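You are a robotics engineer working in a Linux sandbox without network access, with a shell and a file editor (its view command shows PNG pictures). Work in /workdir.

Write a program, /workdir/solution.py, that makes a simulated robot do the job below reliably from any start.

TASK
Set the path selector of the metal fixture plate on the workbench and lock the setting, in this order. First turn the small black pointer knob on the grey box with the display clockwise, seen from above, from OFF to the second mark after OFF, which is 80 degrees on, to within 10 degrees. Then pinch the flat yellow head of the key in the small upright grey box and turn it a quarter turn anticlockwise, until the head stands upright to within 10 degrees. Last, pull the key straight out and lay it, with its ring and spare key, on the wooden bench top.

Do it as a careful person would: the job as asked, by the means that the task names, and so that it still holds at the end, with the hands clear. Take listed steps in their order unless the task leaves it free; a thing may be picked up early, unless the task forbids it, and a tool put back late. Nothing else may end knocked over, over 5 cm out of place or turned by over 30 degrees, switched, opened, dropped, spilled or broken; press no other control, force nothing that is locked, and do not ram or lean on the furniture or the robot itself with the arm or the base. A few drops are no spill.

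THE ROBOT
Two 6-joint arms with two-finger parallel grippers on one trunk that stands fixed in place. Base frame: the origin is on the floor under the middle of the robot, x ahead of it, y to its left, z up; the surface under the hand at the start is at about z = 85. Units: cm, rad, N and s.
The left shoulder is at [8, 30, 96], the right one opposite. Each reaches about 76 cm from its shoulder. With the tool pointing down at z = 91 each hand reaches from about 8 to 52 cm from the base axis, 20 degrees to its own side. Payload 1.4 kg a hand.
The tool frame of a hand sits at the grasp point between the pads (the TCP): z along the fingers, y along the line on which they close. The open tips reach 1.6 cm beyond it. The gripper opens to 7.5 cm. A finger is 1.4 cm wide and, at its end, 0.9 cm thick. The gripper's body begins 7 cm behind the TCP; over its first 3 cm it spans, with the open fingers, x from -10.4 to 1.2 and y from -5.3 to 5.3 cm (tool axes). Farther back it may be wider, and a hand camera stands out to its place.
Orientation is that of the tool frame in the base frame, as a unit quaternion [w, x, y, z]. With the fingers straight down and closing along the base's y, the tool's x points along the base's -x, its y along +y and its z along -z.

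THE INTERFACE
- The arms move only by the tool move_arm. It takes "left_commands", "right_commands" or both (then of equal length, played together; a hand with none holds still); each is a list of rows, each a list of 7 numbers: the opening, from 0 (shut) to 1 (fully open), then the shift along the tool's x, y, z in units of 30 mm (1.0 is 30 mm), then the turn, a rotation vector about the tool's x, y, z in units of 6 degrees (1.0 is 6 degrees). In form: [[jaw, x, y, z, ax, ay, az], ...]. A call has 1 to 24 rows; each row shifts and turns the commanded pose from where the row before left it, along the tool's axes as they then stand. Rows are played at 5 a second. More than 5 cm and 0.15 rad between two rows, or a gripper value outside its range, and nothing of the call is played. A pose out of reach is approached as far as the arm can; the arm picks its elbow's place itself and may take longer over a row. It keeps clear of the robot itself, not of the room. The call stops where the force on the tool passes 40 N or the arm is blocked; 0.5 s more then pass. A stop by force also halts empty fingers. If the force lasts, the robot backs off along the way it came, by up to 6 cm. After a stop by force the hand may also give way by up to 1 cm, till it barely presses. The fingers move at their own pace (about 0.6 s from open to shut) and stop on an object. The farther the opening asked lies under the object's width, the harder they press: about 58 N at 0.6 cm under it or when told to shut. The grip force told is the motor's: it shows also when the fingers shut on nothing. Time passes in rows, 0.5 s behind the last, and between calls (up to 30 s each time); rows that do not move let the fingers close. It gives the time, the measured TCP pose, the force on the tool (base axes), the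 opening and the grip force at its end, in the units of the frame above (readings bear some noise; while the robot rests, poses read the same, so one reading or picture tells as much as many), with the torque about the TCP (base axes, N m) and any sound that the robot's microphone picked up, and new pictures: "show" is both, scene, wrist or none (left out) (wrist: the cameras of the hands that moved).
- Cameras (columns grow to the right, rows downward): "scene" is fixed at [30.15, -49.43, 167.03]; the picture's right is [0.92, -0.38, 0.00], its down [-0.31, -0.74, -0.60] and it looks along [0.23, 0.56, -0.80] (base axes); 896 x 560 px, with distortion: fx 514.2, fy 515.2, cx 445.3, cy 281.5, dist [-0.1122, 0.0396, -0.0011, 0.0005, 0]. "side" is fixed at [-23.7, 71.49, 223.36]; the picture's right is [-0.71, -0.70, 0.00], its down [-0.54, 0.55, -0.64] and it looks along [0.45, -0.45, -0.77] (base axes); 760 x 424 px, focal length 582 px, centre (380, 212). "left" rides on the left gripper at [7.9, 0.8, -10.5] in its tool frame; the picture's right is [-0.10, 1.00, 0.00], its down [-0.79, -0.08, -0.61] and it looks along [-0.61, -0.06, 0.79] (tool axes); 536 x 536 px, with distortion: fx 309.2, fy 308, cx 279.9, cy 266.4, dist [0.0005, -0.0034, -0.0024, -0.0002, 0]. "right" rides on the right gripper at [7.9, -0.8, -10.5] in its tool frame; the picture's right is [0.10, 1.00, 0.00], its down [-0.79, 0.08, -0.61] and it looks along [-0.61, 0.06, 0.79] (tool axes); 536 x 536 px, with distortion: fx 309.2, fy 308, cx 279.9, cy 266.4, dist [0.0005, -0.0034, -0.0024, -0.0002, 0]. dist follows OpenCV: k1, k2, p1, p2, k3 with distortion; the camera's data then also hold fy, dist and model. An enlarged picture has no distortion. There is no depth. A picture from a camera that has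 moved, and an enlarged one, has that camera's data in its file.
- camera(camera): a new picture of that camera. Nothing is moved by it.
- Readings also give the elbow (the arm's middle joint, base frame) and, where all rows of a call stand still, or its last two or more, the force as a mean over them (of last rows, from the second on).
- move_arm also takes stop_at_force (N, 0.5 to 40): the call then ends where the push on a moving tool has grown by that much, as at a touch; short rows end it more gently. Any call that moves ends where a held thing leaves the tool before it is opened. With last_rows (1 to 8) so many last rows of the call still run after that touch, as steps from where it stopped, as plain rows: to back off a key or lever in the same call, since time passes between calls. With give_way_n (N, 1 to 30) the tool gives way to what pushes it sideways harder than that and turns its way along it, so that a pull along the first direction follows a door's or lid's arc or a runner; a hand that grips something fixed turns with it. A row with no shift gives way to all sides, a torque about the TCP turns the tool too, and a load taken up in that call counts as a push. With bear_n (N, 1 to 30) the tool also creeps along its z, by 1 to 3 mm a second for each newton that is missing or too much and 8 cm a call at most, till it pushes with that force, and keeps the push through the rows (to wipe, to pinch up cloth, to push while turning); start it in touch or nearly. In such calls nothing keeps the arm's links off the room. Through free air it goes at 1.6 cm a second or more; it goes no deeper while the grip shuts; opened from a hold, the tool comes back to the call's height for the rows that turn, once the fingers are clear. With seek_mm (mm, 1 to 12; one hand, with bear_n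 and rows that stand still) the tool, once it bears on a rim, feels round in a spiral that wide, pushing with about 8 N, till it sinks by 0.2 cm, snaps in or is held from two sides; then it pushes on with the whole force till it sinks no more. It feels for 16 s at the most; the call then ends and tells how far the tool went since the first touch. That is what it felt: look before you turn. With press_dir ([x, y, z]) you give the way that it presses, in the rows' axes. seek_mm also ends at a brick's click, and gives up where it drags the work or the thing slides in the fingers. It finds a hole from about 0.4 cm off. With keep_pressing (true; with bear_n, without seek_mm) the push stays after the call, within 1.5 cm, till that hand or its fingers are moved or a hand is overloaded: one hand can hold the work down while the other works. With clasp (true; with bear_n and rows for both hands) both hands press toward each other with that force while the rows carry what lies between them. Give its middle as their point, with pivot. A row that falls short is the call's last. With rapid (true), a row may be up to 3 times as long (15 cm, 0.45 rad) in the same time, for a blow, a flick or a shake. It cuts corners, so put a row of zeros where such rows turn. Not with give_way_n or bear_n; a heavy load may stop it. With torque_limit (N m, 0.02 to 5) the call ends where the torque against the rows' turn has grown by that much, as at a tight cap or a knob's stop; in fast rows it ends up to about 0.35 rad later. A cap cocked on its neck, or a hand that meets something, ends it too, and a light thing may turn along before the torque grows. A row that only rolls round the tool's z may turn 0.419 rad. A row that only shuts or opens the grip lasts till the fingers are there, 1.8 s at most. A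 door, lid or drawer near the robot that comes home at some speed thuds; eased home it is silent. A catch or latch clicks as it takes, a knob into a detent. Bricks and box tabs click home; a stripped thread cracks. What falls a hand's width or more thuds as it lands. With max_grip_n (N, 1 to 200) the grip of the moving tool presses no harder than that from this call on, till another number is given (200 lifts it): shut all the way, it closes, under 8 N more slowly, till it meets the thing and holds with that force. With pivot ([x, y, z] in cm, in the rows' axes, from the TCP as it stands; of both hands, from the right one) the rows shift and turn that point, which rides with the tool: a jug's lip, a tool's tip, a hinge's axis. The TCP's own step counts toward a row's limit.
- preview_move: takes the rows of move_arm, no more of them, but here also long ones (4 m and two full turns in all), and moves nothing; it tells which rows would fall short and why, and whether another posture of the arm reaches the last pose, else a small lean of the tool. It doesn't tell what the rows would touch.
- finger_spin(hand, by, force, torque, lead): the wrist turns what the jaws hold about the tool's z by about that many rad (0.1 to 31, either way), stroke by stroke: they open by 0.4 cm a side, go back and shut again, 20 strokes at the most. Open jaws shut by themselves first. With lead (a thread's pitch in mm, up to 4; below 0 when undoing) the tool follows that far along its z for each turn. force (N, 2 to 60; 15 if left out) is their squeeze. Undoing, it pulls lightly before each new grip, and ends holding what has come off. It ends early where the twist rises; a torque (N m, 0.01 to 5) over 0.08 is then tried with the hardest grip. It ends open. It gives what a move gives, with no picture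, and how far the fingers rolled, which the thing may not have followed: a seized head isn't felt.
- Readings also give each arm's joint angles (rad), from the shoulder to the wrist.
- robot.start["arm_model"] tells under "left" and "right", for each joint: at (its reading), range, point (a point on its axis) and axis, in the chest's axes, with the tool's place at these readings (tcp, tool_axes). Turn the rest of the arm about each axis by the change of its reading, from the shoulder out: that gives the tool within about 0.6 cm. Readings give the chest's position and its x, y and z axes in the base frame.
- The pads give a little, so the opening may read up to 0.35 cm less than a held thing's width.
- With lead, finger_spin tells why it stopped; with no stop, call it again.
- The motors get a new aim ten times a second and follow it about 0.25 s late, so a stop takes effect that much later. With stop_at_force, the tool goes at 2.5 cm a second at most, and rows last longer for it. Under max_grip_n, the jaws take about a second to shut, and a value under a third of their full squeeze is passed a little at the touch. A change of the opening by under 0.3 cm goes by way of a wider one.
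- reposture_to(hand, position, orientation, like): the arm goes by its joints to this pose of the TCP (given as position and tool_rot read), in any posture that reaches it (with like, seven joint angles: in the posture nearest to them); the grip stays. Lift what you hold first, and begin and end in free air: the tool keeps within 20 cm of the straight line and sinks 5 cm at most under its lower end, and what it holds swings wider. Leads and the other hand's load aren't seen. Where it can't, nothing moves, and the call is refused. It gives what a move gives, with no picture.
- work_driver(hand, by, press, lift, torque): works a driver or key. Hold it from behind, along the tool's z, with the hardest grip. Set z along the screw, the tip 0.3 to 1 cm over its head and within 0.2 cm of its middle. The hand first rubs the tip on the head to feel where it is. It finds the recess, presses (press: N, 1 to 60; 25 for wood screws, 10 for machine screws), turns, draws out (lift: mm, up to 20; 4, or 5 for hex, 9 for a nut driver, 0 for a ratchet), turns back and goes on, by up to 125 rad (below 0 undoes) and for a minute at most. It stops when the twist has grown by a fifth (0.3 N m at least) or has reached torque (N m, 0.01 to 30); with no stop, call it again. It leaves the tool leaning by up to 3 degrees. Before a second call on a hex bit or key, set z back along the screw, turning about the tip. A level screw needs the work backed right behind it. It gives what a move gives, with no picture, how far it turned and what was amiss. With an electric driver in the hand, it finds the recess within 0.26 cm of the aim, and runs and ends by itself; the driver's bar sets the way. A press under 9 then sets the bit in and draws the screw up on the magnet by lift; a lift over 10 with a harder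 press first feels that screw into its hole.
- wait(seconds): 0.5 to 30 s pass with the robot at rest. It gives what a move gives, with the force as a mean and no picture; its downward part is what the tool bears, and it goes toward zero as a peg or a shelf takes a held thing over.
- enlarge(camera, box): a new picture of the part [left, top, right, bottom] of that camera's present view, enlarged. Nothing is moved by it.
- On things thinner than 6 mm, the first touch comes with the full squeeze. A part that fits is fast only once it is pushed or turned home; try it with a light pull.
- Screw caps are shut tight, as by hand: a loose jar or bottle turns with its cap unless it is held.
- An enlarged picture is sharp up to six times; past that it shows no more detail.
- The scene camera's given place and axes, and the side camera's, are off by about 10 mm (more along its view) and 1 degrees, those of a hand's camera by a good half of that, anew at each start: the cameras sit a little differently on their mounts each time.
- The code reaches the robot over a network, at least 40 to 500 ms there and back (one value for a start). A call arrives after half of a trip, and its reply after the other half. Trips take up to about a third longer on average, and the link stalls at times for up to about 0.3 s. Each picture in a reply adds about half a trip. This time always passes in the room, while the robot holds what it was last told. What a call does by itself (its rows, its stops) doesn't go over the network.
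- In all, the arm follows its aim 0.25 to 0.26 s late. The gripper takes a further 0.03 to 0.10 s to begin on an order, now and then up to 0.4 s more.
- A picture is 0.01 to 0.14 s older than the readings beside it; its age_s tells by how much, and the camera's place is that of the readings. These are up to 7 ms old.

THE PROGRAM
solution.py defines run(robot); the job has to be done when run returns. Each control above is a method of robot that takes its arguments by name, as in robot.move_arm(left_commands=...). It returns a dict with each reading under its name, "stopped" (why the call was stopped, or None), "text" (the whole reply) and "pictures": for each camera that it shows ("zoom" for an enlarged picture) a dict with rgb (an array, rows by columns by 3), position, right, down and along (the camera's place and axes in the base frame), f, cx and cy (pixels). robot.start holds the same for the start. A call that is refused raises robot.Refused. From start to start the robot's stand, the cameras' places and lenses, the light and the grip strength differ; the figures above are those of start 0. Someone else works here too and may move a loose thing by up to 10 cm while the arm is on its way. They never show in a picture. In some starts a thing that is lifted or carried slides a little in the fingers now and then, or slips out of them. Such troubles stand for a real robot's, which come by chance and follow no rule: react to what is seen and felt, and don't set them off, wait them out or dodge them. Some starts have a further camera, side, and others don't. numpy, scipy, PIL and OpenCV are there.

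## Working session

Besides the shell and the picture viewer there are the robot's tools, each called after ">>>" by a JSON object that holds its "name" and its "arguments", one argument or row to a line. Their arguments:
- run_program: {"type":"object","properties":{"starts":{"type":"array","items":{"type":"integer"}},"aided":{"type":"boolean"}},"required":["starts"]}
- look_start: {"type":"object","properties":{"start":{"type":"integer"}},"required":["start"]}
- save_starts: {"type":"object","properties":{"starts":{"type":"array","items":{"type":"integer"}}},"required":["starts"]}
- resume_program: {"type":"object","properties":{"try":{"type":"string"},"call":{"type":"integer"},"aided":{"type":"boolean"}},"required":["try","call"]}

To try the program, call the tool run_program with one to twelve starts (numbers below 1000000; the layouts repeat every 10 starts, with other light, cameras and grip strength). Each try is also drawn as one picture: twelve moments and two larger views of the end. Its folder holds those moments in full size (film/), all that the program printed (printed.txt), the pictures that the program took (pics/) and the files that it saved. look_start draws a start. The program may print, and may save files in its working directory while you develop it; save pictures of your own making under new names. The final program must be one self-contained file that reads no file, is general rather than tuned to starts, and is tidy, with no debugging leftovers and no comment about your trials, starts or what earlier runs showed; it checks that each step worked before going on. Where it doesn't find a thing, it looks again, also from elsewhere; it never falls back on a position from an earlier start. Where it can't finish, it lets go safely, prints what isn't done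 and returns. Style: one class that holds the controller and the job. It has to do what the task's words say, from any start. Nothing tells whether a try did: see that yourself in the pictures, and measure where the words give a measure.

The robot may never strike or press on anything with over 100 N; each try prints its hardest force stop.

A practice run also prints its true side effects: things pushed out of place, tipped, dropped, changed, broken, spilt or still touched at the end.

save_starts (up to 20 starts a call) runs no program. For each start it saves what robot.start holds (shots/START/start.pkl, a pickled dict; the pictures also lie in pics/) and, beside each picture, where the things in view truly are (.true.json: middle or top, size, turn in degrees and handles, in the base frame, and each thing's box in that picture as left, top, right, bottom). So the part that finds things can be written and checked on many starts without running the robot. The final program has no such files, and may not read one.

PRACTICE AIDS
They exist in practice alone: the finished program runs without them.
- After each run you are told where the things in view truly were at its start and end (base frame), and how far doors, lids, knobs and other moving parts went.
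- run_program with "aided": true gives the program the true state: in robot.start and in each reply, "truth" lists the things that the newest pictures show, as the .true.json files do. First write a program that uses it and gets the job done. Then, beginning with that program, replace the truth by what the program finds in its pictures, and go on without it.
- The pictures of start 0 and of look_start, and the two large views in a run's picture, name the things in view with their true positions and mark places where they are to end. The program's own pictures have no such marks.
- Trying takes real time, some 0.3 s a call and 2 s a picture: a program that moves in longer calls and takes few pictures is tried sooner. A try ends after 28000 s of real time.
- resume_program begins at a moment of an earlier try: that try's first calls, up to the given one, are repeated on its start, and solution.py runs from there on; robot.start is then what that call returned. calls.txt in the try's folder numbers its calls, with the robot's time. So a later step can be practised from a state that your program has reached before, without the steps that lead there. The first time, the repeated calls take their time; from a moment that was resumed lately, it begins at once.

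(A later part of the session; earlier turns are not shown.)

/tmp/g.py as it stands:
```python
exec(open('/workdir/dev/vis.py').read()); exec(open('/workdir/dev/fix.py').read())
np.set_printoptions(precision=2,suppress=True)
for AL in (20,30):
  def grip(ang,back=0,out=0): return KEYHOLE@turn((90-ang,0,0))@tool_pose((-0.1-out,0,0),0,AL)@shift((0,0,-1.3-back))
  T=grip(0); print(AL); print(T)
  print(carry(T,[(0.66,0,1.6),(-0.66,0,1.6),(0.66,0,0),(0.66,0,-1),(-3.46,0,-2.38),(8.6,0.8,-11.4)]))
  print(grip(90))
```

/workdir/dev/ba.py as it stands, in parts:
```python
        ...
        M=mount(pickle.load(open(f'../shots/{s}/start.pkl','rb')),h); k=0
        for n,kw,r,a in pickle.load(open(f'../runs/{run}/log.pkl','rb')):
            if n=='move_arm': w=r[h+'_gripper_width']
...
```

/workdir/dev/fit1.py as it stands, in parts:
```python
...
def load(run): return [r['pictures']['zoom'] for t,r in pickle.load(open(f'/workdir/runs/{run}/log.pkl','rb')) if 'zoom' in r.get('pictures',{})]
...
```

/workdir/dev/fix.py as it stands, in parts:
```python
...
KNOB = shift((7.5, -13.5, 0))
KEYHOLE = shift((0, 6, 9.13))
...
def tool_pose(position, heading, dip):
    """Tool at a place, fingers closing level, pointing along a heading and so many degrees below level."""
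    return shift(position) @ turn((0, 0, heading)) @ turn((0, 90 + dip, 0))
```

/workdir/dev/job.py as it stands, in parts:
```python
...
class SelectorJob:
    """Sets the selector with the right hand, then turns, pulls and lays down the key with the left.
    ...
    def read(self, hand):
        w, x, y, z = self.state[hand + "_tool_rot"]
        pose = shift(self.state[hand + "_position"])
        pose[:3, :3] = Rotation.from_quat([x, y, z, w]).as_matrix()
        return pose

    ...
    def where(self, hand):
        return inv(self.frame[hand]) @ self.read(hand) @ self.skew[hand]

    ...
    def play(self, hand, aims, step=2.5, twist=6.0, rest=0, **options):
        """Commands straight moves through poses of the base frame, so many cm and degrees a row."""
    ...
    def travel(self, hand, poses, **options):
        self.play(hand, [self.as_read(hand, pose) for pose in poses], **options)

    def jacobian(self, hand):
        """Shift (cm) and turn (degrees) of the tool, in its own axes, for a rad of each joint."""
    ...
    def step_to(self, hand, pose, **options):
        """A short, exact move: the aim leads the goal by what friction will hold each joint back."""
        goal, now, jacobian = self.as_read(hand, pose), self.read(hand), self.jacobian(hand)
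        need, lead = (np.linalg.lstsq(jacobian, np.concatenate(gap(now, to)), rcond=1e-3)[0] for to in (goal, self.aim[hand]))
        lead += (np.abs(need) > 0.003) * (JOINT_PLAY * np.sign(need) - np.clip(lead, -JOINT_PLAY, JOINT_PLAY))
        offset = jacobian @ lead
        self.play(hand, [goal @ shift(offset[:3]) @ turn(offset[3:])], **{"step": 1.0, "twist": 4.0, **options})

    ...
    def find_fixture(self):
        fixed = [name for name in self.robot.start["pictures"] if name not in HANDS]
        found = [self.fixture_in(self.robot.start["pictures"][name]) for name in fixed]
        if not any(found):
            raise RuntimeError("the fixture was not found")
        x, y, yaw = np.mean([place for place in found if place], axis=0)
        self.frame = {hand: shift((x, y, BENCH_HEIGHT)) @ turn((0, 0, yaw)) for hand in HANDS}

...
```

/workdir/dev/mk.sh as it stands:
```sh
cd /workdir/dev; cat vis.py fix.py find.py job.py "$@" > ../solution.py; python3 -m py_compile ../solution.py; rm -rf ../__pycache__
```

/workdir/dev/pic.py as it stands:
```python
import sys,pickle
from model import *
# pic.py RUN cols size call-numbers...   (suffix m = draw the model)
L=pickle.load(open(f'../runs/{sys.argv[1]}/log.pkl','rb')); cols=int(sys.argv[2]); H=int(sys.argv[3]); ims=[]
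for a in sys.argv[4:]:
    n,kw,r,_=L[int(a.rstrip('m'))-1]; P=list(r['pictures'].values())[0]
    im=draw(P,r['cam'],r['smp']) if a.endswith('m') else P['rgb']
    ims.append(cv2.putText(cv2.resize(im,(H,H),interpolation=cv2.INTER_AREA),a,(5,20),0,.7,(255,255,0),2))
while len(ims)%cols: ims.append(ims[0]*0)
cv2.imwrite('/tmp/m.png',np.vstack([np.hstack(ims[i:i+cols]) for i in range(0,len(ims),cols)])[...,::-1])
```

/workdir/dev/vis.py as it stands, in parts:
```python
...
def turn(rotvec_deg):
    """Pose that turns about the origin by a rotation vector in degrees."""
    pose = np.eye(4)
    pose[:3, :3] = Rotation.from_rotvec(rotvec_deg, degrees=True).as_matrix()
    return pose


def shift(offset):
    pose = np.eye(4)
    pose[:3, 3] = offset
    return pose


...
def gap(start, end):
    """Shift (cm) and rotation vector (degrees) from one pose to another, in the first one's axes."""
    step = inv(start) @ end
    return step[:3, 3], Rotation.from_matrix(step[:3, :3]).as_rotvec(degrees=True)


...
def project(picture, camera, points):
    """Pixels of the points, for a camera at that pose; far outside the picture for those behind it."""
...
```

>>> {"name": "run_program", "arguments": {
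  "starts": [1,2,7,6]
}}

```text
start 1: the program ran to its end; ended at 129 s after 75 calls; force stops 0; side effects: none; picture: runs/009_start1/film.png
truly, at the start (base frame, cm): path selector middle [65.5, -13.5, 91.9], turned to 0.0 degrees (shut 0.0, open 120.0); fixture key switch middle [60.1, 6.0, 94.1], turned to 90.0 degrees (shut 0.0, open 90.0); pointer stand middle [65.0, 30.0, 88.0], turned -90.0 degrees; teach pointer middle [65.0, 29.7, 92.6], turned -90.0 degrees; path clear button middle [64.0, -18.8, 91.6], slid to -0.0 (shut 0.0, open 0.4); touch pad one middle [64.5, 16.0, 92.1], slid to -0.0 (shut 0.0, open 0.5); parts pallet middle [67.5, -40.0, 86.5], turned -90.0 degrees; plain spare fixture key middle [57.1, 6.1, 90.9], turned to 0.0 degrees (shut 0.0, open 80.0); fixture key middle [58.7, 6.0, 94.1], turned -3.0 degrees; left bench drawer middle [51.3, 6.7, 70.3], slid to 0.0 (shut 0.0, open 40.0); touch pad five middle [63.5, -4.0, 91.1], slid to -0.0 (shut 0.0, open 0.5); touch pad three middle [68.5, 6.0, 96.1], slid to -0.0 (shut 0.0, open 0.5); right bench drawer middle [51.3, -62.8, 70.3], slid to 0.0 (shut 0.0, open 40.0); sponge middle [79.0, 40.0, 86.6]; dull sleeve middle [83.0, -32.0, 88.1], turned -90.0 degrees; touch pad two middle [78.5, 15.0, 102.1], slid to -0.0 (shut 0.0, open 0.5)
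truly, at the end (base frame, cm): path selector middle [65.5, -13.5, 91.9], turned to 80.1 degrees (shut 0.0, open 120.0); fixture key switch middle [60.1, 6.0, 94.1], turned to 0.8 degrees (shut 0.0, open 90.0); plain spare fixture key middle [47.4, 5.9, 86.0], turned to -28.7 degrees (shut 0.0, open 80.0); fixture key ring middle [48.2, 4.0, 86.1], turned to -39.6 degrees (shut 0.0, open 360.0); fixture key middle [50.0, 3.1, 85.8], turned -96.0 degrees; path clear button middle [64.0, -18.8, 91.6], slid to -0.0 (shut 0.0, open 0.4); touch pad one middle [64.5, 16.0, 92.1], slid to -0.0 (shut 0.0, open 0.5); touch pad five middle [63.5, -4.0, 91.1], slid to -0.0 (shut 0.0, open 0.5); touch pad three middle [68.5, 6.0, 96.1], slid to -0.0 (shut 0.0, open 0.5); left bench drawer middle [51.3, 6.7, 70.3], slid to 0.0 (shut 0.0, open 40.0); parts pallet middle [67.5, -40.0, 86.5], turned -90.0 degrees; teach pointer middle [65.0, 29.7, 92.6], turned -90.0 degrees; pointer stand middle [65.0, 30.0, 88.0], turned -90.0 degrees; touch pad six middle [75.5, -6.0, 99.1], slid to -0.0 (shut 0.0, open 0.5); touch pad two middle [78.5, 15.0, 102.1], slid to -0.0 (shut 0.0, open 0.5); touch pad four middle [80.0, 2.0, 107.1], slid to -0.0 (shut 0.0, open 0.5)
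truly, parts that move: path selector turns from 0 (shut) to 120 (open) degrees: 0 at the start, 0 to 80.1 on the way, 80.1 at the end; fixture key switch turns from 0 (shut) to 90 (open) degrees: 90 at the start, 0.8 to 90 on the way, 0.8 at the end; path clear button slides from 0 (shut) to 4 (open) mm: -0 at the start, -0 to -0 on the way, -0 at the end; touch pad one slides from 0 (shut) to 5 (open) mm: -0 at the start, -0 to -0 on the way, -0 at the end; plain spare fixture key turns from 0 (shut) to 80 (open) degrees: 0 at the start, -68.8 to 14.8 on the way, -28.7 at the end; left bench drawer slides from 0 (shut) to 400 (open) mm: 0 at the start, 0 to 0 on the way, 0 at the end; touch pad five slides from 0 (shut) to 5 (open) mm: -0 at the start, -0 to -0 on the way, -0 at the end; touch pad three slides from 0 (shut) to 5 (open) mm: -0 at the start, -0 to -0 on the way, -0 at the end
t [-1.    3.47  9.24] d [-0.09 -0.11  0.03] [0. 0. 0.] err [-0.02 -0.04  0.11] [-0. -0. -0.] F [ 4 -5 -1] w 1.74 
 41 l sw0  q0.83 at [-1.06  4.49  8.78] d [0.03 0.   0.02] [ 0. -0.  0.] err [-0.08 -0.02 -0.35] [ 0. -0.  0.] F [ 1 -1 -2] w 1.74 
 43 fingers left 0 -> 0.3 54.7 at [-1.08  4.51  9.11] 
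 44 l sw0  q0.85 at [-1.04  4.46  9.15] d [ 0.04 -0.05  0.04] [-0. -0. -0.] err [-0.06 -0.05  0.02] [ 0. -0. -1.] F [ 1 -1  0] w 0.3 
 46 l sw0  q0.84 at [-1.09  4.58  9.61] d [-0.01  0.14  0.26] [-1. -0.  0.] err [-0.05  0.02 -0.06] [-1. -1.  1.] F [ 1 -1 -1] w 0.3 
KEY 20 18.6 True
 48 l sw0  q0.84 at [-1.11  4.89 10.17] d [0.05 0.11 0.03] [-1. -1.  0.] err [-0.07 -0.03 -0.06] [-1. -1.  1.] F [ 3 -4  2] w 0.3 
KEY 45 43.6 True
 50 l sw0  q0.81 at [-1.12  5.45 10.57] d [ 0.06  0.16 -0.16] [-0. -0. -0.] err [-0.08 -0.04 -0.01] [-1. -0.  1.] F [ 7 -7  2] w 0.3 
KEY 70 68.9 True
   >> 51 ['heard: click']
 52 l sw0  q0.82 at [-1.11  6.19 10.65] d [ 0.08  0.07 -0.24] [-0. -0. -0.] err [-0.07 -0.04 -0.  ] [-0. -0.  1.] F [ 4 -5  2] w 0.3 
KEY 98 97.2 True
 54 l sw0  q0.81 at [-1.09  6.08 10.69] d [0.12 0.22 0.04] [-0.  0. -0.] err [-0.05  0.04  0.02] [ 1.  0. -1.] F [-4  3 -3] w 0.3 
KEY 91 92.2 True
 56 l sw0  q0.82 at [-1.26  6.04 10.65] d [ 0.04  0.03 -0.12] [-0.  0.  0.] err [ 0.58 -0.01 -0.03] [ 0. -1. -1.] F [11 -6 -1] w 0.3 
   >> 57 ['heard: pop']
 58 l sw0  q0.79 at [-4.1   6.43 10.09] d [-0.22 -0.01  0.  ] [-0.  0.  0.] err [-1.05  0.38 -0.58] [-1.  2.  2.] F [ 3 -1 -4] w 0.3 
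 60 l sw0  q0.80 at [-5.24  6.3  10.43] d [0.12 0.06 0.12] [ 0. -0. -0.] err [-0.2   0.25 -0.25] [-0.  0.  0.] F [ 0  1 -1] w 0.3 
 62 l sw0  q0.89 at [-9.69  7.89  9.39] d [ 0.15 -0.19  0.52] [-0.  0. -0.] err [ 0.04 -0.13  0.72] [ 0. -0. -1.] F [-6  8 -2] w 0.3 
 64 l sw0  q0.91 at [-9.57  6.64  6.96] d [ 0.09  0.09 -0.  ] [-0.  0.  0.] err [0.15 0.12 0.19] [-1. -0.  0.] F [-1  2  1] w 0.3 
 66 l sw0  q0.85 at [-9.91  4.59  4.61] d [-0.02 -0.05  0.03] [ 0. -0. -0.] err [-0.19  0.06 -0.56] [-0.  0.  1.] F [-4  4  0] w 0.3 
 68 l sw0  q0.84 at [-9.67  2.75  4.07] d [ 0.02 -0.02 -0.12] [-0.  0. -0.] err [ 0.05 -0.27  0.2 ] [ 0. -0. -0.] F [0 1 2] w 0.3 
 70 l sw0  q0.84 at [-9.47  2.1   3.03] d [0.01 0.08 0.04] [ 0. -0.  0.] err [ 0.26 -0.22  0.06] [ 0. -1. -0.] F [-1  2  1] w 0.3 
 72 fingers left 1.6 -> 1.6 0.0 at [-9.58  2.14  2.9 ] 
 75 l sw6  q0.86 at [-20.13   7.8   13.41] d [-0.17 -0.04 -0.36] [ 0. -0. -0.] err [-0.13 -0.2  -0.59] [-0. -0.  0.] F [ 5 -6  3] w 7.45 
end t 128.5

start 2: the program ran to its end; ended at 117 s after 71 calls; force stops 0; side effects: none; picture: runs/009_start2/film.png
truly, at the start (base frame, cm): path selector middle [65.5, -8.5, 91.9], turned to 0.0 degrees (shut 0.0, open 120.0); fixture key switch middle [60.1, 11.0, 94.1], turned to 90.0 degrees (shut 0.0, open 90.0); plain spare fixture key middle [57.1, 11.1, 90.9], turned to 0.0 degrees (shut 0.0, open 80.0); pointer stand middle [65.0, 35.0, 88.0], turned -90.0 degrees; fixture key ring middle [57.1, 11.0, 93.0], turned to 88.7 degrees (shut 0.0, open 360.0); teach pointer middle [65.0, 34.7, 92.6], turned -90.0 degrees; touch pad one middle [64.5, 21.0, 92.1], slid to -0.0 (shut 0.0, open 0.5); fixture key middle [58.7, 11.0, 94.1], turned -3.0 degrees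; left bench drawer middle [51.3, 11.7, 70.3], slid to 0.0 (shut 0.0, open 40.0); parts pallet middle [67.5, -35.0, 86.5], turned -90.0 degrees; path clear button middle [64.0, -13.8, 91.6], slid to -0.0 (shut 0.0, open 0.4); touch pad three middle [68.5, 11.0, 96.1], slid to -0.0 (shut 0.0, open 0.5); right bench drawer middle [51.3, -57.8, 70.3], slid to 0.0 (shut 0.0, open 40.0); touch pad five middle [63.5, 1.0, 91.1], slid to -0.0 (shut 0.0, open 0.5); sponge middle [79.0, 45.0, 86.6]; touch pad two middle [78.5, 20.0, 102.1], slid to -0.0 (shut 0.0, open 0.5)
truly, at the end (base frame, cm): path selector middle [65.5, -8.5, 91.9], turned to 79.3 degrees (shut 0.0, open 120.0); fixture key switch middle [60.1, 11.0, 94.1], turned to 0.8 degrees (shut 0.0, open 90.0); plain spare fixture key middle [47.1, 11.4, 86.0], turned to -26.1 degrees (shut 0.0, open 80.0); fixture key ring middle [47.8, 9.4, 86.1], turned to -37.6 degrees (shut 0.0, open 360.0); fixture key middle [49.5, 8.5, 85.8], turned -99.0 degrees; touch pad one middle [64.5, 21.0, 92.1], slid to -0.0 (shut 0.0, open 0.5); touch pad five middle [63.5, 1.0, 91.1], slid to -0.0 (shut 0.0, open 0.5); path clear button middle [64.0, -13.8, 91.6], slid to -0.0 (shut 0.0, open 0.4); touch pad three middle [68.5, 11.0, 96.1], slid to -0.0 (shut 0.0, open 0.5); left bench drawer middle [51.3, 11.7, 70.3], slid to 0.0 (shut 0.0, open 40.0); parts pallet middle [67.5, -35.0, 86.5], turned -90.0 degrees; teach pointer middle [65.0, 34.7, 92.6], turned -90.0 degrees; pointer stand middle [65.0, 35.0, 88.0], turned -90.0 degrees; touch pad six middle [75.5, -1.0, 99.1], slid to -0.0 (shut 0.0, open 0.5); touch pad two middle [78.5, 20.0, 102.1], slid to -0.0 (shut 0.0, open 0.5); right bench drawer middle [51.3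, -57.8, 70.3], slid to 0.0 (shut 0.0, open 40.0)
truly, parts that move: path selector turns from 0 (shut) to 120 (open) degrees: 0 at the start, 0 to 79.3 on the way, 79.3 at the end; fixture key switch turns from 0 (shut) to 90 (open) degrees: 90 at the start, 0.8 to 90 on the way, 0.8 at the end; plain spare fixture key turns from 0 (shut) to 80 (open) degrees: 0 at the start, -76 to 15.2 on the way, -26.1 at the end; fixture key ring turns from 0 (shut) to 360 (open) degrees: 88.7 at the start, -38.1 to 88.7 on the way, -37.6 at the end; touch pad one slides from 0 (shut) to 5 (open) mm: -0 at the start, -0 to -0 on the way, -0 at the end; left bench drawer slides from 0 (shut) to 400 (open) mm: 0 at the start, 0 to 0 on the way, 0 at the end; path clear button slides from 0 (shut) to 4 (open) mm: -0 at the start, -0 to -0 on the way, -0 at the end; touch pad three slides from 0 (shut) to 5 (open) mm: -0 at the start, -0 to -0 on the way, -0 at the end
 0.   -0.02] [ 0.  0. -0.] err [ 0.02  0.01 -0.13] [ 0. -0.  0.] F [ 5 -5 -3] w 1.69 
 37 l sw0  q0.81 at [-1.    4.31  8.97] d [ 0.01 -0.03  0.04] [ 0. -0.  0.] err [-0.02 -0.2  -0.16] [-0. -0. -1.] F [ 5 -4 -2] w 1.69 
 39 fingers left 0 -> 0.29 56.5 at [-1.01  4.31  9.11] 
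 40 l sw0  q0.81 at [-1.01  4.32  9.13] d [-0.    0.01  0.01] [-0. -0. -0.] err [-0.03 -0.19 -0.  ] [-0. -0. -1.] F [ 3 -4  0] w 0.29 
 42 l sw0  q0.81 at [-1.02  4.41  9.64] d [ 0.15 -0.04  0.2 ] [-1. -1.  0.] err [-0.01 -0.01 -0.06] [-1. -0.  1.] F [-1  1 -1] w 0.29 
KEY 20 18.3 True
 44 l sw0  q0.81 at [-1.05  4.76 10.28] d [0.12 0.02 0.05] [-0. -1.  0.] err [-0.04 -0.05 -0.03] [-1. -0.  1.] F [ 3 -4  0] w 0.29 
KEY 45 43.3 True
 46 l sw0  q0.80 at [-1.06  5.38 10.7 ] d [ 0.12  0.09 -0.01] [ 0. -0.  0.] err [-0.05 -0.04 -0.01] [-0. -1.  1.] F [ 4 -4  1] w 0.29 
KEY 70 68.8 True
   >> 47 ['heard: click']
 48 l sw0  q0.76 at [-1.06  6.21 10.81] d [ 0.07  0.15 -0.11] [ 0. -0.  0.] err [-0.05 -0.02  0.02] [ 0. -0.  1.] F [ 5 -3  3] w 0.29 
KEY 98 97.4 True
 50 l sw0  q0.80 at [-1.05  6.07 10.84] d [0.12 0.2  0.06] [-0.  0. -0.] err [-0.04  0.04  0.03] [ 1. -0. -1.] F [-4  2 -2] w 0.29 
KEY 91 92.2 True
 52 l sw0  q0.77 at [-1.24  6.02 10.84] d [ 0.04 -0.02 -0.06] [-0. -0.  0.] err [ 0.57 -0.01  0.03] [ 0. -1. -1.] F [ 7 -1 -2] w 0.29 
   >> 53 ['heard: pop']
 54 l sw0  q0.77 at [-3.81  6.34 10.35] d [-0.01  0.   -0.01] [-0. -0.  0.] err [-0.8   0.32 -0.46] [-1.  2.  1.] F [ 3 -1 -2] w 0.29 
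 56 l sw0  q0.76 at [-5.29  6.15 10.6 ] d [-0.14 -0.05 -0.03] [ 0. -0.  0.] err [-0.28  0.12 -0.21] [-0. -0.  0.] F [ 8 -5  0] w 0.29 
 58 l sw0  q0.84 at [-9.63  7.94  8.92] d [ 0.21 -0.07  0.14] [-1.  0. -0.] err [0.03 0.03 0.17] [-0.  0. -1.] F [-3  4 -2] w 0.29 
 60 l sw0  q0.83 at [-9.3   6.32  7.02] d [ 0.05 -0.07 -0.02] [-0.  0. -0.] err [ 0.36 -0.1   0.17] [-0. -0. -0.] F [-6  6 -1] w 0.29 
 62 l sw0  q0.74 at [-9.6   4.64  4.97] d [ 0.01  0.06 -0.04] [ 0. -0. -0.] err [ 0.06  0.22 -0.28] [-1.  0.  1.] F [-5  6 -1] w 0.29 
 64 l sw0  q0.70 at [-9.57  2.61  3.93] d [ 0.   -0.06 -0.04] [-0.  0.  0.] err [ 0.1  -0.31 -0.01] [ 0. -0. -0.] F [-4  4  0] w 0.29 
 66 l sw0  q0.74 at [-9.8   2.34  2.73] d [ 0.04  0.01 -0.03] [-0. -0.  0.] err [-0.14  0.12 -0.32] [-0.  0.  0.] F [ 0  0 -1] w 0.29 
 68 fingers left 1.6 -> 1.62 0.1 at [-9.8   2.32  2.72] 
 71 l sw6  q0.81 at [-19.77   7.69  13.73] d [-0.01 -0.05 -0.07] [ 0. -0.  1.] err [ 0.23 -0.31 -0.27] [ 1. -1.  1.] F [ 2 -1  0] w 7.48 
end t 116.5

start 7: the program ran to its end; ended at 110 s after 71 calls; force stops 0; side effects: none; picture: runs/009_start7/film.png
truly, at the start (base frame, cm): path selector middle [65.5, -13.5, 91.9], turned to 0.0 degrees (shut 0.0, open 120.0); fixture key switch middle [60.1, 6.0, 94.1], turned to 90.0 degrees (shut 0.0, open 90.0); pointer stand middle [65.0, 30.0, 88.0], turned -90.0 degrees; teach pointer middle [65.0, 29.7, 92.6], turned -90.0 degrees; path clear button middle [64.0, -18.8, 91.6], slid to -0.0 (shut 0.0, open 0.4); touch pad one middle [64.5, 16.0, 92.1], slid to -0.0 (shut 0.0, open 0.5); plain spare fixture key middle [57.1, 6.1, 90.9], turned to 0.0 degrees (shut 0.0, open 80.0); parts pallet middle [67.5, -40.0, 86.5], turned -90.0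 degrees; fixture key middle [58.7, 6.0, 94.1], turned -3.0 degrees; left bench drawer middle [51.3, 6.7, 70.3], slid to 0.0 (shut 0.0, open 40.0); touch pad five middle [63.5, -4.0, 91.1], slid to -0.0 (shut 0.0, open 0.5); touch pad three middle [68.5, 6.0, 96.1], slid to -0.0 (shut 0.0, open 0.5); right bench drawer middle [51.3, -62.8, 70.3], slid to 0.0 (shut 0.0, open 40.0); sponge middle [79.0, 40.0, 86.6]; dull sleeve middle [83.0, -32.0, 88.1], turned -90.0 degrees; touch pad two middle [78.5, 15.0, 102.1], slid to -0.0 (shut 0.0, open 0.5)
truly, at the end (base frame, cm): path selector middle [65.5, -13.5, 91.9], turned to 80.1 degrees (shut 0.0, open 120.0); fixture key switch middle [60.1, 6.0, 94.1], turned to 1.0 degrees (shut 0.0, open 90.0); plain spare fixture key middle [46.2, 5.7, 85.7], turned to -26.2 degrees (shut 0.0, open 80.0); fixture key ring middle [46.9, 3.7, 85.7], turned to -17.4 degrees (shut 0.0, open 360.0); fixture key middle [48.1, 2.6, 86.9], turned -4.0 degrees; touch pad one middle [64.5, 16.0, 92.1], slid to -0.0 (shut 0.0, open 0.5); path clear button middle [64.0, -18.8, 91.6], slid to -0.0 (shut 0.0, open 0.4); touch pad five middle [63.5, -4.0, 91.1], slid to -0.0 (shut 0.0, open 0.5); touch pad three middle [68.5, 6.0, 96.1], slid to -0.0 (shut 0.0, open 0.5); left bench drawer middle [51.3, 6.7, 70.3], slid to 0.0 (shut 0.0, open 40.0); parts pallet middle [67.5, -40.0, 86.5], turned -90.0 degrees; teach pointer middle [65.0, 29.7, 92.6], turned -90.0 degrees; pointer stand middle [65.0, 30.0, 88.0], turned -90.0 degrees; touch pad six middle [75.5, -6.0, 99.1], slid to -0.0 (shut 0.0, open 0.5); touch pad two middle [78.5, 15.0, 102.1], slid to -0.0 (shut 0.0, open 0.5); touch pad four middle [80.0, 2.0, 107.1], slid to -0.0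 (shut 0.0, open 0.5)
truly, parts that move: path selector turns from 0 (shut) to 120 (open) degrees: 0 at the start, 0 to 80.1 on the way, 80.1 at the end; fixture key switch turns from 0 (shut) to 90 (open) degrees: 90 at the start, 1 to 90 on the way, 1 at the end; path clear button slides from 0 (shut) to 4 (open) mm: -0 at the start, -0 to -0 on the way, -0 at the end; touch pad one slides from 0 (shut) to 5 (open) mm: -0 at the start, -0 to -0 on the way, -0 at the end; plain spare fixture key turns from 0 (shut) to 80 (open) degrees: 0 at the start, -75.2 to 14.5 on the way, -26.2 at the end; left bench drawer slides from 0 (shut) to 400 (open) mm: 0 at the start, 0 to 0 on the way, 0 at the end; touch pad five slides from 0 (shut) to 5 (open) mm: -0 at the start, -0 to -0 on the way, -0 at the end; touch pad three slides from 0 (shut) to 5 (open) mm: -0 at the start, -0 to -0 on the way, -0 at the end
-0.01 -0.02  0.01] [0. 0. 0.] err [-0.03  0.02  0.19] [ 0. -0.  0.] F [ 8 -9 -5] w 1.74 
 37 l sw0  q0.81 at [-0.97  4.42  8.98] d [ 0.03 -0.03  0.05] [-0. -0. -0.] err [ 0.01 -0.09 -0.15] [-0. -0.  0.] F [ 7 -7 -3] w 1.74 
 39 fingers left 0 -> 0.31 60.0 at [-0.96  4.37  9.07] 
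 40 l sw0  q0.83 at [-0.96  4.35  9.13] d [ 0.   -0.01  0.06] [ 0.  0. -0.] err [ 0.02 -0.16 -0.  ] [ 0. -0. -0.] F [ 1 -3 -2] w 0.31 
 42 l sw0  q0.84 at [-0.98  4.42  9.61] d [ 0.27 -0.11  0.27] [-1. -1.  0.] err [-0.02 -0.03 -0.08] [-2. -0.  2.] F [ 2 -2 -2] w 0.31 
KEY 20 17.7 True
 44 l sw0  q0.82 at [-1.    4.77 10.23] d [ 0.31 -0.18  0.11] [-0. -1.  0.] err [-0.04 -0.07 -0.06] [-1. -1.  2.] F [ 6 -7  0] w 0.31 
KEY 45 42.3 True
 46 l sw0  q0.80 at [-1.02  5.39 10.65] d [0.18 0.05 0.07] [ 1. -1.  0.] err [-0.05 -0.05 -0.02] [-1. -1.  1.] F [ 4 -5  2] w 0.31 
KEY 70 68.6 True
   >> 47 ['heard: click']
 48 l sw0  q0.79 at [-1.    6.21 10.77] d [0.14 0.19 0.05] [ 1. -1.  1.] err [-0.03 -0.02  0.01] [ 0. -0.  1.] F [ 2 -4  2] w 0.31 
KEY 98 97.2 True
 50 l sw0  q0.82 at [-1.    6.05 10.8 ] d [0.1  0.11 0.03] [-0.  0. -0.] err [-0.03  0.02  0.02] [ 1.  0. -1.] F [-8  5 -1] w 0.31 
KEY 91 92.2 True
 52 l sw0  q0.81 at [-1.06  6.02 10.74] d [ 0.06  0.09 -0.09] [-0.  0. -0.] err [ 0.71 -0.01 -0.03] [ 0. -1. -1.] F [11 -5 -2] w 0.31 
   >> 53 ['heard: pop']
 54 l sw0  q0.79 at [-3.68  6.27 10.51] d [-0.02 -0.02 -0.  ] [ 0. -0.  0.] err [-0.71  0.24 -0.27] [-1.  1.  1.] F [ 4 -3 -1] w 0.31 
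 56 l sw0  q0.81 at [-5.21  6.22 10.46] d [-0.05  0.01  0.04] [-0.  0. -0.] err [-0.25  0.19 -0.32] [-0.  1.  1.] F [ 4 -2  1] w 0.31 
 58 l sw0  q0.88 at [-9.44  7.74  8.58] d [ 0.12 -0.21 -0.23] [-1.  0. -1.] err [ 0.19 -0.2  -0.12] [-0.  0. -1.] F [ 3 -1  1] w 0.31 
 60 l sw0  q0.86 at [-9.38  6.2   7.01] d [ 0.05 -0.1  -0.02] [-0.  0. -0.] err [ 0.25 -0.24  0.21] [-1. -0. -0.] F [-6  7 -2] w 0.31 
 62 l sw0  q0.81 at [-9.14  4.06  5.18] d [-0.    0.04 -0.02] [-0. -0. -0.] err [ 0.49 -0.38 -0.02] [-0. -1. -1.] F [-6  7 -1] w 0.31 
 64 l sw0  q0.81 at [-9.45  2.76  4.16] d [ 0.05 -0.11 -0.04] [0. 0. 0.] err [ 0.18 -0.18  0.25] [-0. -0.  0.] F [-8 10  1] w 0.31 
 66 l sw0  q0.81 at [-9.48  2.04  2.84] d [ 0.02  0.08 -0.02] [ 0. -0. -0.] err [ 0.15 -0.2  -0.16] [-0. -0. -0.] F [-3  4  1] w 0.31 
 68 fingers left 1.6 -> 1.63 0.1 at [-9.59  2.    2.56] 
 71 l sw6  q0.87 at [-19.45   7.57  13.9 ] d [ 0.12 -0.07 -0.01] [ 1. -1.  1.] err [ 0.55 -0.43 -0.1 ] [ 1. -1.  1.] F [ 3 -3  2] w 7.45 
end t 109.4

start 6: the program ran to its end; ended at 105 s after 73 calls; force stops 0; side effects: none; picture: runs/009_start6/film.png
truly, at the start (base frame, cm): path selector middle [70.5, -8.5, 91.9], turned to 0.0 degrees (shut 0.0, open 120.0); fixture key switch middle [65.1, 11.0, 94.1], turned to 90.0 degrees (shut 0.0, open 90.0); plain spare fixture key middle [62.1, 11.1, 90.9], turned to 0.0 degrees (shut 0.0, open 80.0); fixture key ring middle [62.1, 11.0, 93.0], turned to 88.7 degrees (shut 0.0, open 360.0); fixture key middle [63.7, 11.0, 94.1], turned -3.0 degrees; left bench drawer middle [56.3, 11.7, 70.3], slid to 0.0 (shut 0.0, open 40.0); pointer stand middle [70.0, 35.0, 88.0], turned -90.0 degrees; teach pointer middle [70.0, 34.7, 92.6], turned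 -90.0 degrees; touch pad one middle [69.5, 21.0, 92.1], slid to -0.0 (shut 0.0, open 0.5); parts pallet middle [72.5, -35.0, 86.5], turned -90.0 degrees; path clear button middle [69.0, -13.8, 91.6], slid to -0.0 (shut 0.0, open 0.4); right bench drawer middle [56.3, -57.8, 70.3], slid to 0.0 (shut 0.0, open 40.0); touch pad three middle [73.5, 11.0, 96.1], slid to -0.0 (shut 0.0, open 0.5); touch pad five middle [68.5, 1.0, 91.1], slid to -0.0 (shut 0.0, open 0.5)
truly, at the end (base frame, cm): path selector middle [70.5, -8.5, 91.9], turned to 79.6 degrees (shut 0.0, open 120.0); fixture key switch middle [65.1, 11.0, 94.1], turned to 0.0 degrees (shut 0.0, open 90.0); plain spare fixture key middle [52.1, 11.1, 86.0], turned to -32.7 degrees (shut 0.0, open 80.0); fixture key ring middle [53.0, 9.3, 86.1], turned to -39.3 degrees (shut 0.0, open 360.0); fixture key middle [54.8, 8.5, 85.8], turned -95.0 degrees; touch pad one middle [69.5, 21.0, 92.1], slid to -0.0 (shut 0.0, open 0.5); touch pad five middle [68.5, 1.0, 91.1], slid to -0.0 (shut 0.0, open 0.5); touch pad three middle [73.5, 11.0, 96.1], slid to -0.0 (shut 0.0, open 0.5); left bench drawer middle [56.3, 11.7, 70.3], slid to 0.0 (shut 0.0, open 40.0); path clear button middle [69.0, -13.8, 91.6], slid to -0.0 (shut 0.0, open 0.4); parts pallet middle [72.5, -35.0, 86.5], turned -90.0 degrees; teach pointer middle [70.0, 34.7, 92.6], turned -90.0 degrees; pointer stand middle [70.0, 35.0, 88.0], turned -90.0 degrees; touch pad six middle [80.5, -1.0, 99.1], slid to -0.0 (shut 0.0, open 0.5); touch pad two middle [83.5, 20.0, 102.1], slid to -0.0 (shut 0.0, open 0.5); right bench drawer middle [56.3, -57.8, 70.3], slid to 0.0 (shut 0.0, open 40.0)
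truly, parts that move: path selector turns from 0 (shut) to 120 (open) degrees: 0 at the start, 0 to 79.6 on the way, 79.6 at the end; fixture key switch turns from 0 (shut) to 90 (open) degrees: 90 at the start, -0 to 90 on the way, 0 at the end; plain spare fixture key turns from 0 (shut) to 80 (open) degrees: 0 at the start, -80 to 15.8 on the way, -32.7 at the end; fixture key ring turns from 0 (shut) to 360 (open) degrees: 88.7 at the start, -39.3 to 88.7 on the way, -39.3 at the end; left bench drawer slides from 0 (shut) to 400 (open) mm: 0 at the start, 0 to 0 on the way, 0 at the end; touch pad one slides from 0 (shut) to 5 (open) mm: -0 at the start, -0 to -0 on the way, -0 at the end; path clear button slides from 0 (shut) to 4 (open) mm: -0 at the start, -0 to -0 on the way, -0 at the end; right bench drawer slides from 0 (shut) to 400 (open) mm: 0 at the start, 0 to 0 on the way, 0 at the end
9  9.12] d [ 0.   -0.03  0.03] [ 0. -0. -0.] err [-0.05  0.08 -0.01] [ 0. -0.  0.] F [ 6 -5 -3] w 1.68 
 39 l sw0  q0.83 at [-1.01  4.35  8.91] d [ 0.02 -0.06 -0.  ] [ 0. -0. -0.] err [-0.02 -0.16 -0.22] [ 0. -0.  0.] F [ 8 -7 -4] w 1.68 
 41 fingers left 0 -> 0.31 52.9 at [-0.98  4.36  9.07] 
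 42 l sw0  q0.85 at [-0.97  4.35  9.13] d [ 0.   -0.01  0.06] [ 0.  0. -0.] err [ 0.01 -0.16  0.  ] [-0. -1. -0.] F [ 3 -4  0] w 0.31 
 44 l sw0  q0.87 at [-0.97  4.47  9.75] d [-0.59  0.64 -0.2 ] [ 1.  2. -0.] err [0.01 0.02 0.05] [ 1. -0. -1.] F [ 6 -2 -1] w 0.31 
KEY 20 21.6 True
 46 l sw0  q0.85 at [-0.98  4.79 10.33] d [-0.64  0.48 -0.31] [-0.  2. -1.] err [-0.01 -0.04  0.04] [-0.  1. -2.] F [ 4 -1  0] w 0.31 
KEY 45 46.2 True
 48 l sw0  q0.83 at [-0.98  5.32 10.7 ] d [-0.45  0.01 -0.49] [-1.  2. -1.] err [-0.01 -0.11  0.02] [-2.  1. -1.] F [11 -5  1] w 0.31 
KEY 70 69.9 True
   >> 49 ['heard: click']
 50 l sw0  q0.81 at [-0.97  6.09 10.81] d [-0.22 -0.12 -0.42] [-2.  1. -2.] err [-0.   -0.14  0.05] [-3.  1. -1.] F [ 4 -2  2] w 0.31 
KEY 98 97.2 True
 52 l sw0  q0.83 at [-0.99  6.07 10.8 ] d [0.13 0.13 0.07] [ 1.  0. -0.] err [-0.02  0.04  0.01] [ 1.  0. -1.] F [-3  3 -1] w 0.31 
KEY 91 92.3 True
 54 l sw0  q0.83 at [-1.05  6.01 10.72] d [ 0.04  0.09 -0.17] [-0. -0.  0.] err [ 0.73 -0.02 -0.06] [ 0. -1. -0.] F [ 9 -3  1] w 0.31 
   >> 55 ['heard: pop']
 56 l sw0  q0.81 at [-3.33  6.07 10.96] d [-0.01  0.01  0.09] [-0. -0.  0.] err [-0.36  0.04  0.18] [-0. -0.  1.] F [ 6 -2  0] w 0.31 
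 58 l sw0  q0.80 at [-5.34  6.24 10.35] d [-0.1   0.    0.03] [-0. -0.  0.] err [-0.36  0.21 -0.43] [-1.  1.  0.] F [ 5 -2  0] w 0.31 
 60 l sw0  q0.85 at [-9.64  8.12  9.9 ] d [0.03 0.1  1.14] [ 2. -1.  1.] err [-0.01  0.18  1.19] [ 2. -1.  0.] F [-6  6 -3] w 0.31 
 62 l sw0  q0.87 at [-9.26  6.73  7.08] d [0.06 0.29 0.13] [ 0. -0.  0.] err [0.38 0.29 0.27] [-0. -1.  0.] F [-4  6  0] w 0.31 
 64 l sw0  q0.83 at [-9.61  4.53  4.83] d [0.   0.15 0.01] [-0. -0.  0.] err [ 0.02  0.09 -0.38] [0. 0. 0.] F [-4  4  0] w 0.31 
 66 l sw0  q0.83 at [-9.57  3.    4.04] d [0.08 0.08 0.03] [-0.  0.  0.] err [0.07 0.06 0.13] [-0.  0.  0.] F [-5  5  0] w 0.31 
 68 l sw0  q0.82 at [-9.53  2.32  2.93] d [ 0.03  0.04 -0.02] [-0.  0.  0.] err [ 0.11  0.08 -0.08] [-1. -0. -0.] F [-1  2  1] w 0.31 
 70 fingers left 1.6 -> 1.62 0.0 at [-9.42  2.17  2.93] 
 73 l sw6  q0.89 at [-20.57   7.51  13.6 ] d [-0.8  -0.37 -0.15] [-1.  1. -3.] err [-0.57 -0.49 -0.4 ] [-2.  1. -3.] F [ 4 -3  0] w 7.48 
end t 104.5
```

```bash
cd /workdir/dev; cat > endv.py <<'EOF'
import sys,pickle
from model import *
ims=[]
for run in sys.argv[2:]:
    L=pickle.load(open(f'../runs/{run}/log.pkl','rb')); R=[r for n,kw,r,_ in L if 'cam' in r and kw['camera']=='left']
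    for r,p in((R[-2],(-10,4,1.5)),(R[-1],(-10,4,1))):
        P=r['pictures']['left']; u=project(P,r['cam'],p); h=P['f']*5/np.linalg.norm(p-r['cam'][:3,3])
        im=cv2.getRectSubPix(P['rgb'],(int(2*h),int(2*h)),tuple(map(float,u)))[::-1,::-1]
        ims.append(cv2.putText(cv2.resize(im,(380,380),interpolation=cv2.INTER_CUBIC),run,(5,20),0,.6,(255,255,0),2))
cols=int(sys.argv[1])
while len(ims)%cols: ims.append(ims[0]*0)
cv2.imwrite('/tmp/m.png',np.vstack([np.hstack(ims[i:i+cols]) for i in range(0,len(ims),cols)])[...,::-1])
EOF
python3 endv.py 4 009_start7 009_start1 009_start2 009_start6; for s in 1 2 6 7; do grep -E " r sw|KNOB|fingers right" ../runs/009_start$s/printed.txt | cut -c1-140; done
```

```text
  3 r sw9  q0.85 at [ -4.34 -19.02  16.05] d [-0.31 -0.63 -0.48] [-0.  2.  4.] err [-0.26 -0.84 -0.95] [0. 3. 5.] F [9 2 3] w 7.49 
KNOB 61.0 0.69 
  6 r sw6  q0.86 at [  5.02 -15.74  15.01] d [ 0.06  0.22 -0.15] [-1. -0.  1.] err [-0.36  0.28 -0.14] [-1.  0.  2.] F [-7  0 -2] w 3.01 
  8 r sw0  q0.80 at [  7.45 -13.93  12.64] d [ 0.04 -0.31 -0.  ] [ 0.  0. -0.] err [ 0.14 -0.2  -0.01] [-0. -0. -0.] F [-10  -1   0] w 3.01 
 10 r sw0  q0.75 at [  7.37 -13.8   10.21] d [ 0.03 -0.02 -0.04] [ 0.  0. -0.] err [ 0.06 -0.07 -0.44] [ 0.  0. -0.] F [2 0 1] w 3.01 
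 12 r sw0  q0.76 at [  7.37 -13.69  10.5 ] d [ 0.02 -0.01 -0.09] [-0.  0.  0.] err [ 0.07  0.04 -0.15] [0. 0. 0.] F [-3 -1 -3] w 3.01 
 16 fingers right 0 -> 0.91 37.0 at [  7.38 -13.72   7.97] 
 19 fingers right 2.6 -> 2.61 0.0 at [  7.03 -13.51   8.21] 
 22 r sw9  q0.88 at [ -4.3  -17.75  16.91] d [-0.19  0.23  0.29] [ 0. -0. -1.] err [-0.21  0.44 -0.09] [ 0.  0. -1.] F [-5  0 -2] w 2.61 
KNOB -21.0 0.65 
  3 r sw9  q0.80 at [ -3.64 -19.61  17.86] d [ 0.31 -1.23 -0.06] [1. 2. 2.] err [ 0.45 -1.42  0.86] [1. 1. 3.] F [2 0 4] w 7.49 
KNOB 61.0 0.66 
  6 r sw6  q0.80 at [  5.21 -15.62  15.08] d [ 0.11  0.33 -0.19] [-1.  0.  1.] err [-0.17  0.41 -0.07] [-0.  1.  1.] F [-12   0  -2] w 2.96 
  8 r sw0  q0.78 at [  7.36 -13.87  12.54] d [ 0.08 -0.3  -0.08] [0. 0. 0.] err [ 0.05 -0.14 -0.11] [-0.  0. -0.] F [-8 -2 -1] w 2.96 
 10 r sw0  q0.74 at [  7.32 -13.57  10.41] d [0.01 0.06 0.03] [ 0.  0. -0.] err [ 0.02  0.16 -0.24] [0. 0. 0.] F [-5 -2  2] w 2.96 
 14 fingers right 0 -> 0.9 30.3 at [  7.43 -13.76   8.08] 
 17 fingers right 2.6 -> 2.62 0.1 at [  7.32 -13.5    7.98] 
 20 r sw9  q0.84 at [ -4.3  -17.85  16.23] d [-0.21  0.14  0.13] [ 0. -0. -1.] err [-0.21  0.33 -0.77] [ 0.  0. -1.] F [5 2 1] w 2.62 
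KNOB -19.0 0.59 
  3 r sw9  q0.79 at [ -6.5  -18.41  15.71] d [-2.09  0.07 -1.24] [-1.  4. -0.] err [-2.41 -0.23 -1.29] [-0.  4.  0.] F [-10  -4  -6] w 7.5 
KNOB 61.0 0.71 
  6 r sw6  q0.84 at [  5.37 -15.73  14.89] d [ 0.37  0.17 -0.45] [-1. -1.  2.] err [-0.01  0.3  -0.26] [-1. -1.  2.] F [-11  -1  -1] w 3.03 
  8 r sw0  q0.76 at [  7.28 -13.9   12.73] d [ 0.04 -0.41 -0.1 ] [-0.  0. -0.] err [-0.02 -0.17  0.08] [-0. -0. -0.] F [-6 -1 -2] w 3.03 
 10 r sw0  q0.70 at [  7.18 -13.81  10.01] d [-0.07 -0.18 -0.06] [ 0. -0. -0.] err [-0.12 -0.08 -0.64] [ 0.  0. -0.] F [6 1 2] w 3.03 
 12 r sw0  q0.67 at [  7.23 -13.6   10.39] d [0.05 0.05 0.05] [ 0. -0. -0.] err [-0.07  0.13 -0.26] [0. 0. 0.] F [-10  -3  -1] w 3.03 
 16 fingers right 0 -> 0.91 24.7 at [  7.45 -13.71   8.06] 
 19 fingers right 2.6 -> 2.55 0.1 at [  7.17 -13.31   8.56] 
 22 r sw9  q0.84 at [ -4.62 -17.36  17.09] d [-0.43  0.56  0.43] [ 1.  1. -2.] err [-0.53  0.82  0.09] [ 0.  1. -2.] F [-6 -2 -3] w 2.55 
KNOB -21.0 0.65 
  3 r sw9  q0.84 at [ -4.15 -20.92  17.33] d [-0.2  -2.53  0.95] [ 0. -4. -4.] err [-0.06 -2.73  0.33] [ 1. -3. -3.] F [9 1 4] w 7.49 
KNOB 61.0 0.68 
  6 r sw6  q0.86 at [  4.82 -15.69  15.64] d [-0.29  0.14  0.36] [ 0.  1. -2.] err [-0.56  0.33  0.49] [ 0.  1. -2.] F [-13   0  -2] w 3.04 
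  8 r sw0  q0.78 at [  7.32 -14.05  12.38] d [-0.01 -0.26 -0.12] [-0.  0.  0.] err [ 0.01 -0.32 -0.27] [-1.  0.  0.] F [-7 -2  0] w 3.04 
 10 r sw0  q0.74 at [  7.31 -13.7   10.51] d [-0.01  0.03  0.03] [ 0. -0. -0.] err [ 0.    0.03 -0.14] [ 0. -0.  0.] F [-4 -1  2] w 3.04 
 14 fingers right 0 -> 0.91 38.3 at [  7.37 -13.62   8.06] 
 17 fingers right 2.6 -> 2.62 0.0 at [  7.37 -13.5    8.12] 
 20 r sw9  q0.87 at [ -3.7  -17.81  16.63] d [ 0.19  0.33 -0.25] [-1. -1.  2.] err [ 0.39  0.37 -0.37] [-0. -1.  2.] F [3 1 0] w 2.62 
KNOB -21.0 0.64 
```

View /tmp/m.png

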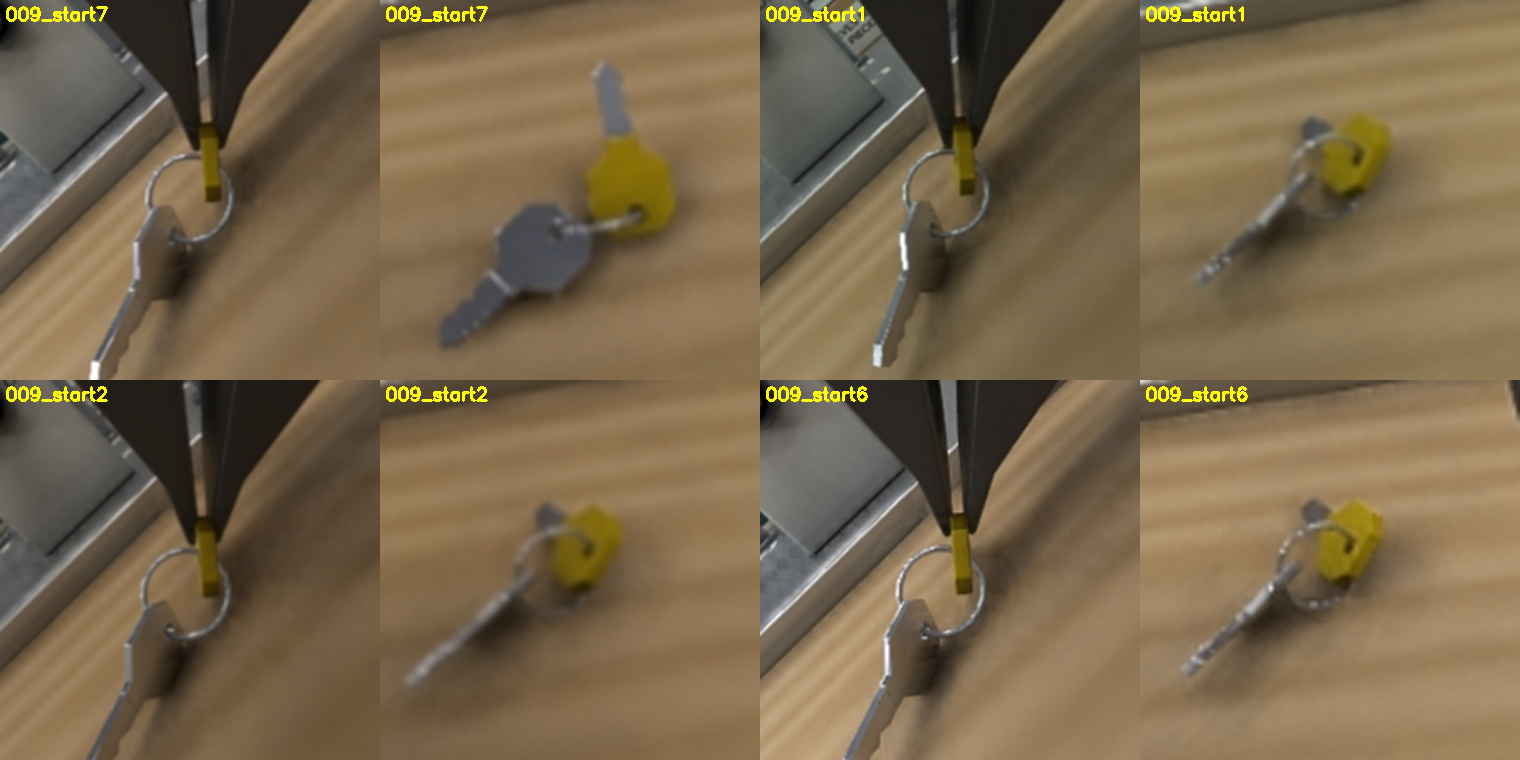

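```bash
cd /workdir
cd dev; cat > e6.py <<'EOF'


import pickle
np.set_printoptions(precision=2,suppress=True,linewidth=190)
def run(robot):
    j=SelectorJob(robot); j.find_fixture(); rng=np.random.default_rng(0); rec=[]
    for h,base in(('right',KNOB@turn((0,0,50))@tool_pose((-1,0,16),0,21)),('left',KEYHOLE@shift((-5,-2,0))@turn((90,0,0))@tool_pose((0,0,0),0,31))):
        j.play(h,[shift((0,0,12))@j.aim[h]]); j.travel(h,[base])
        P=rng.uniform(-1,1,(14,3))*[.8,1.2,1.2]
        for step in(1.0,.4,.15):
            E=[]
            for p in P:
                g=shift(p)@base; q0=np.array(j.state[h+'_joint angles']); j.step_to(h,g,step=step); E.append(j.where(h)[:3,3]-g[:3,3])
                lag=np.linalg.lstsq(j.jacobian(h),np.concatenate(gap(j.read(h),j.aim[h])),rcond=1e-3)[0]
                rec.append((h,step,np.array(j.state[h+'_joint angles'])-q0,lag))
            E=np.array(E); print(h,step,'rms',np.sqrt((E**2).mean(0)),'max',np.abs(E).max(0))
            D=np.array([r[2] for r in rec[-14:]]); L=np.array([r[3] for r in rec[-14:]])*np.sign(D)*1000
            print('   lead',[('%.0f+-%.0f'%(L[np.abs(D[:,k])>.008,k].mean(),L[np.abs(D[:,k])>.008,k].std())) for k in(0,1,3,4,5,6)])
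        j.play(h,[shift((0,0,14))@j.home[h]])
EOF
sh mk.sh e6.py
```

```text
(no output)
```

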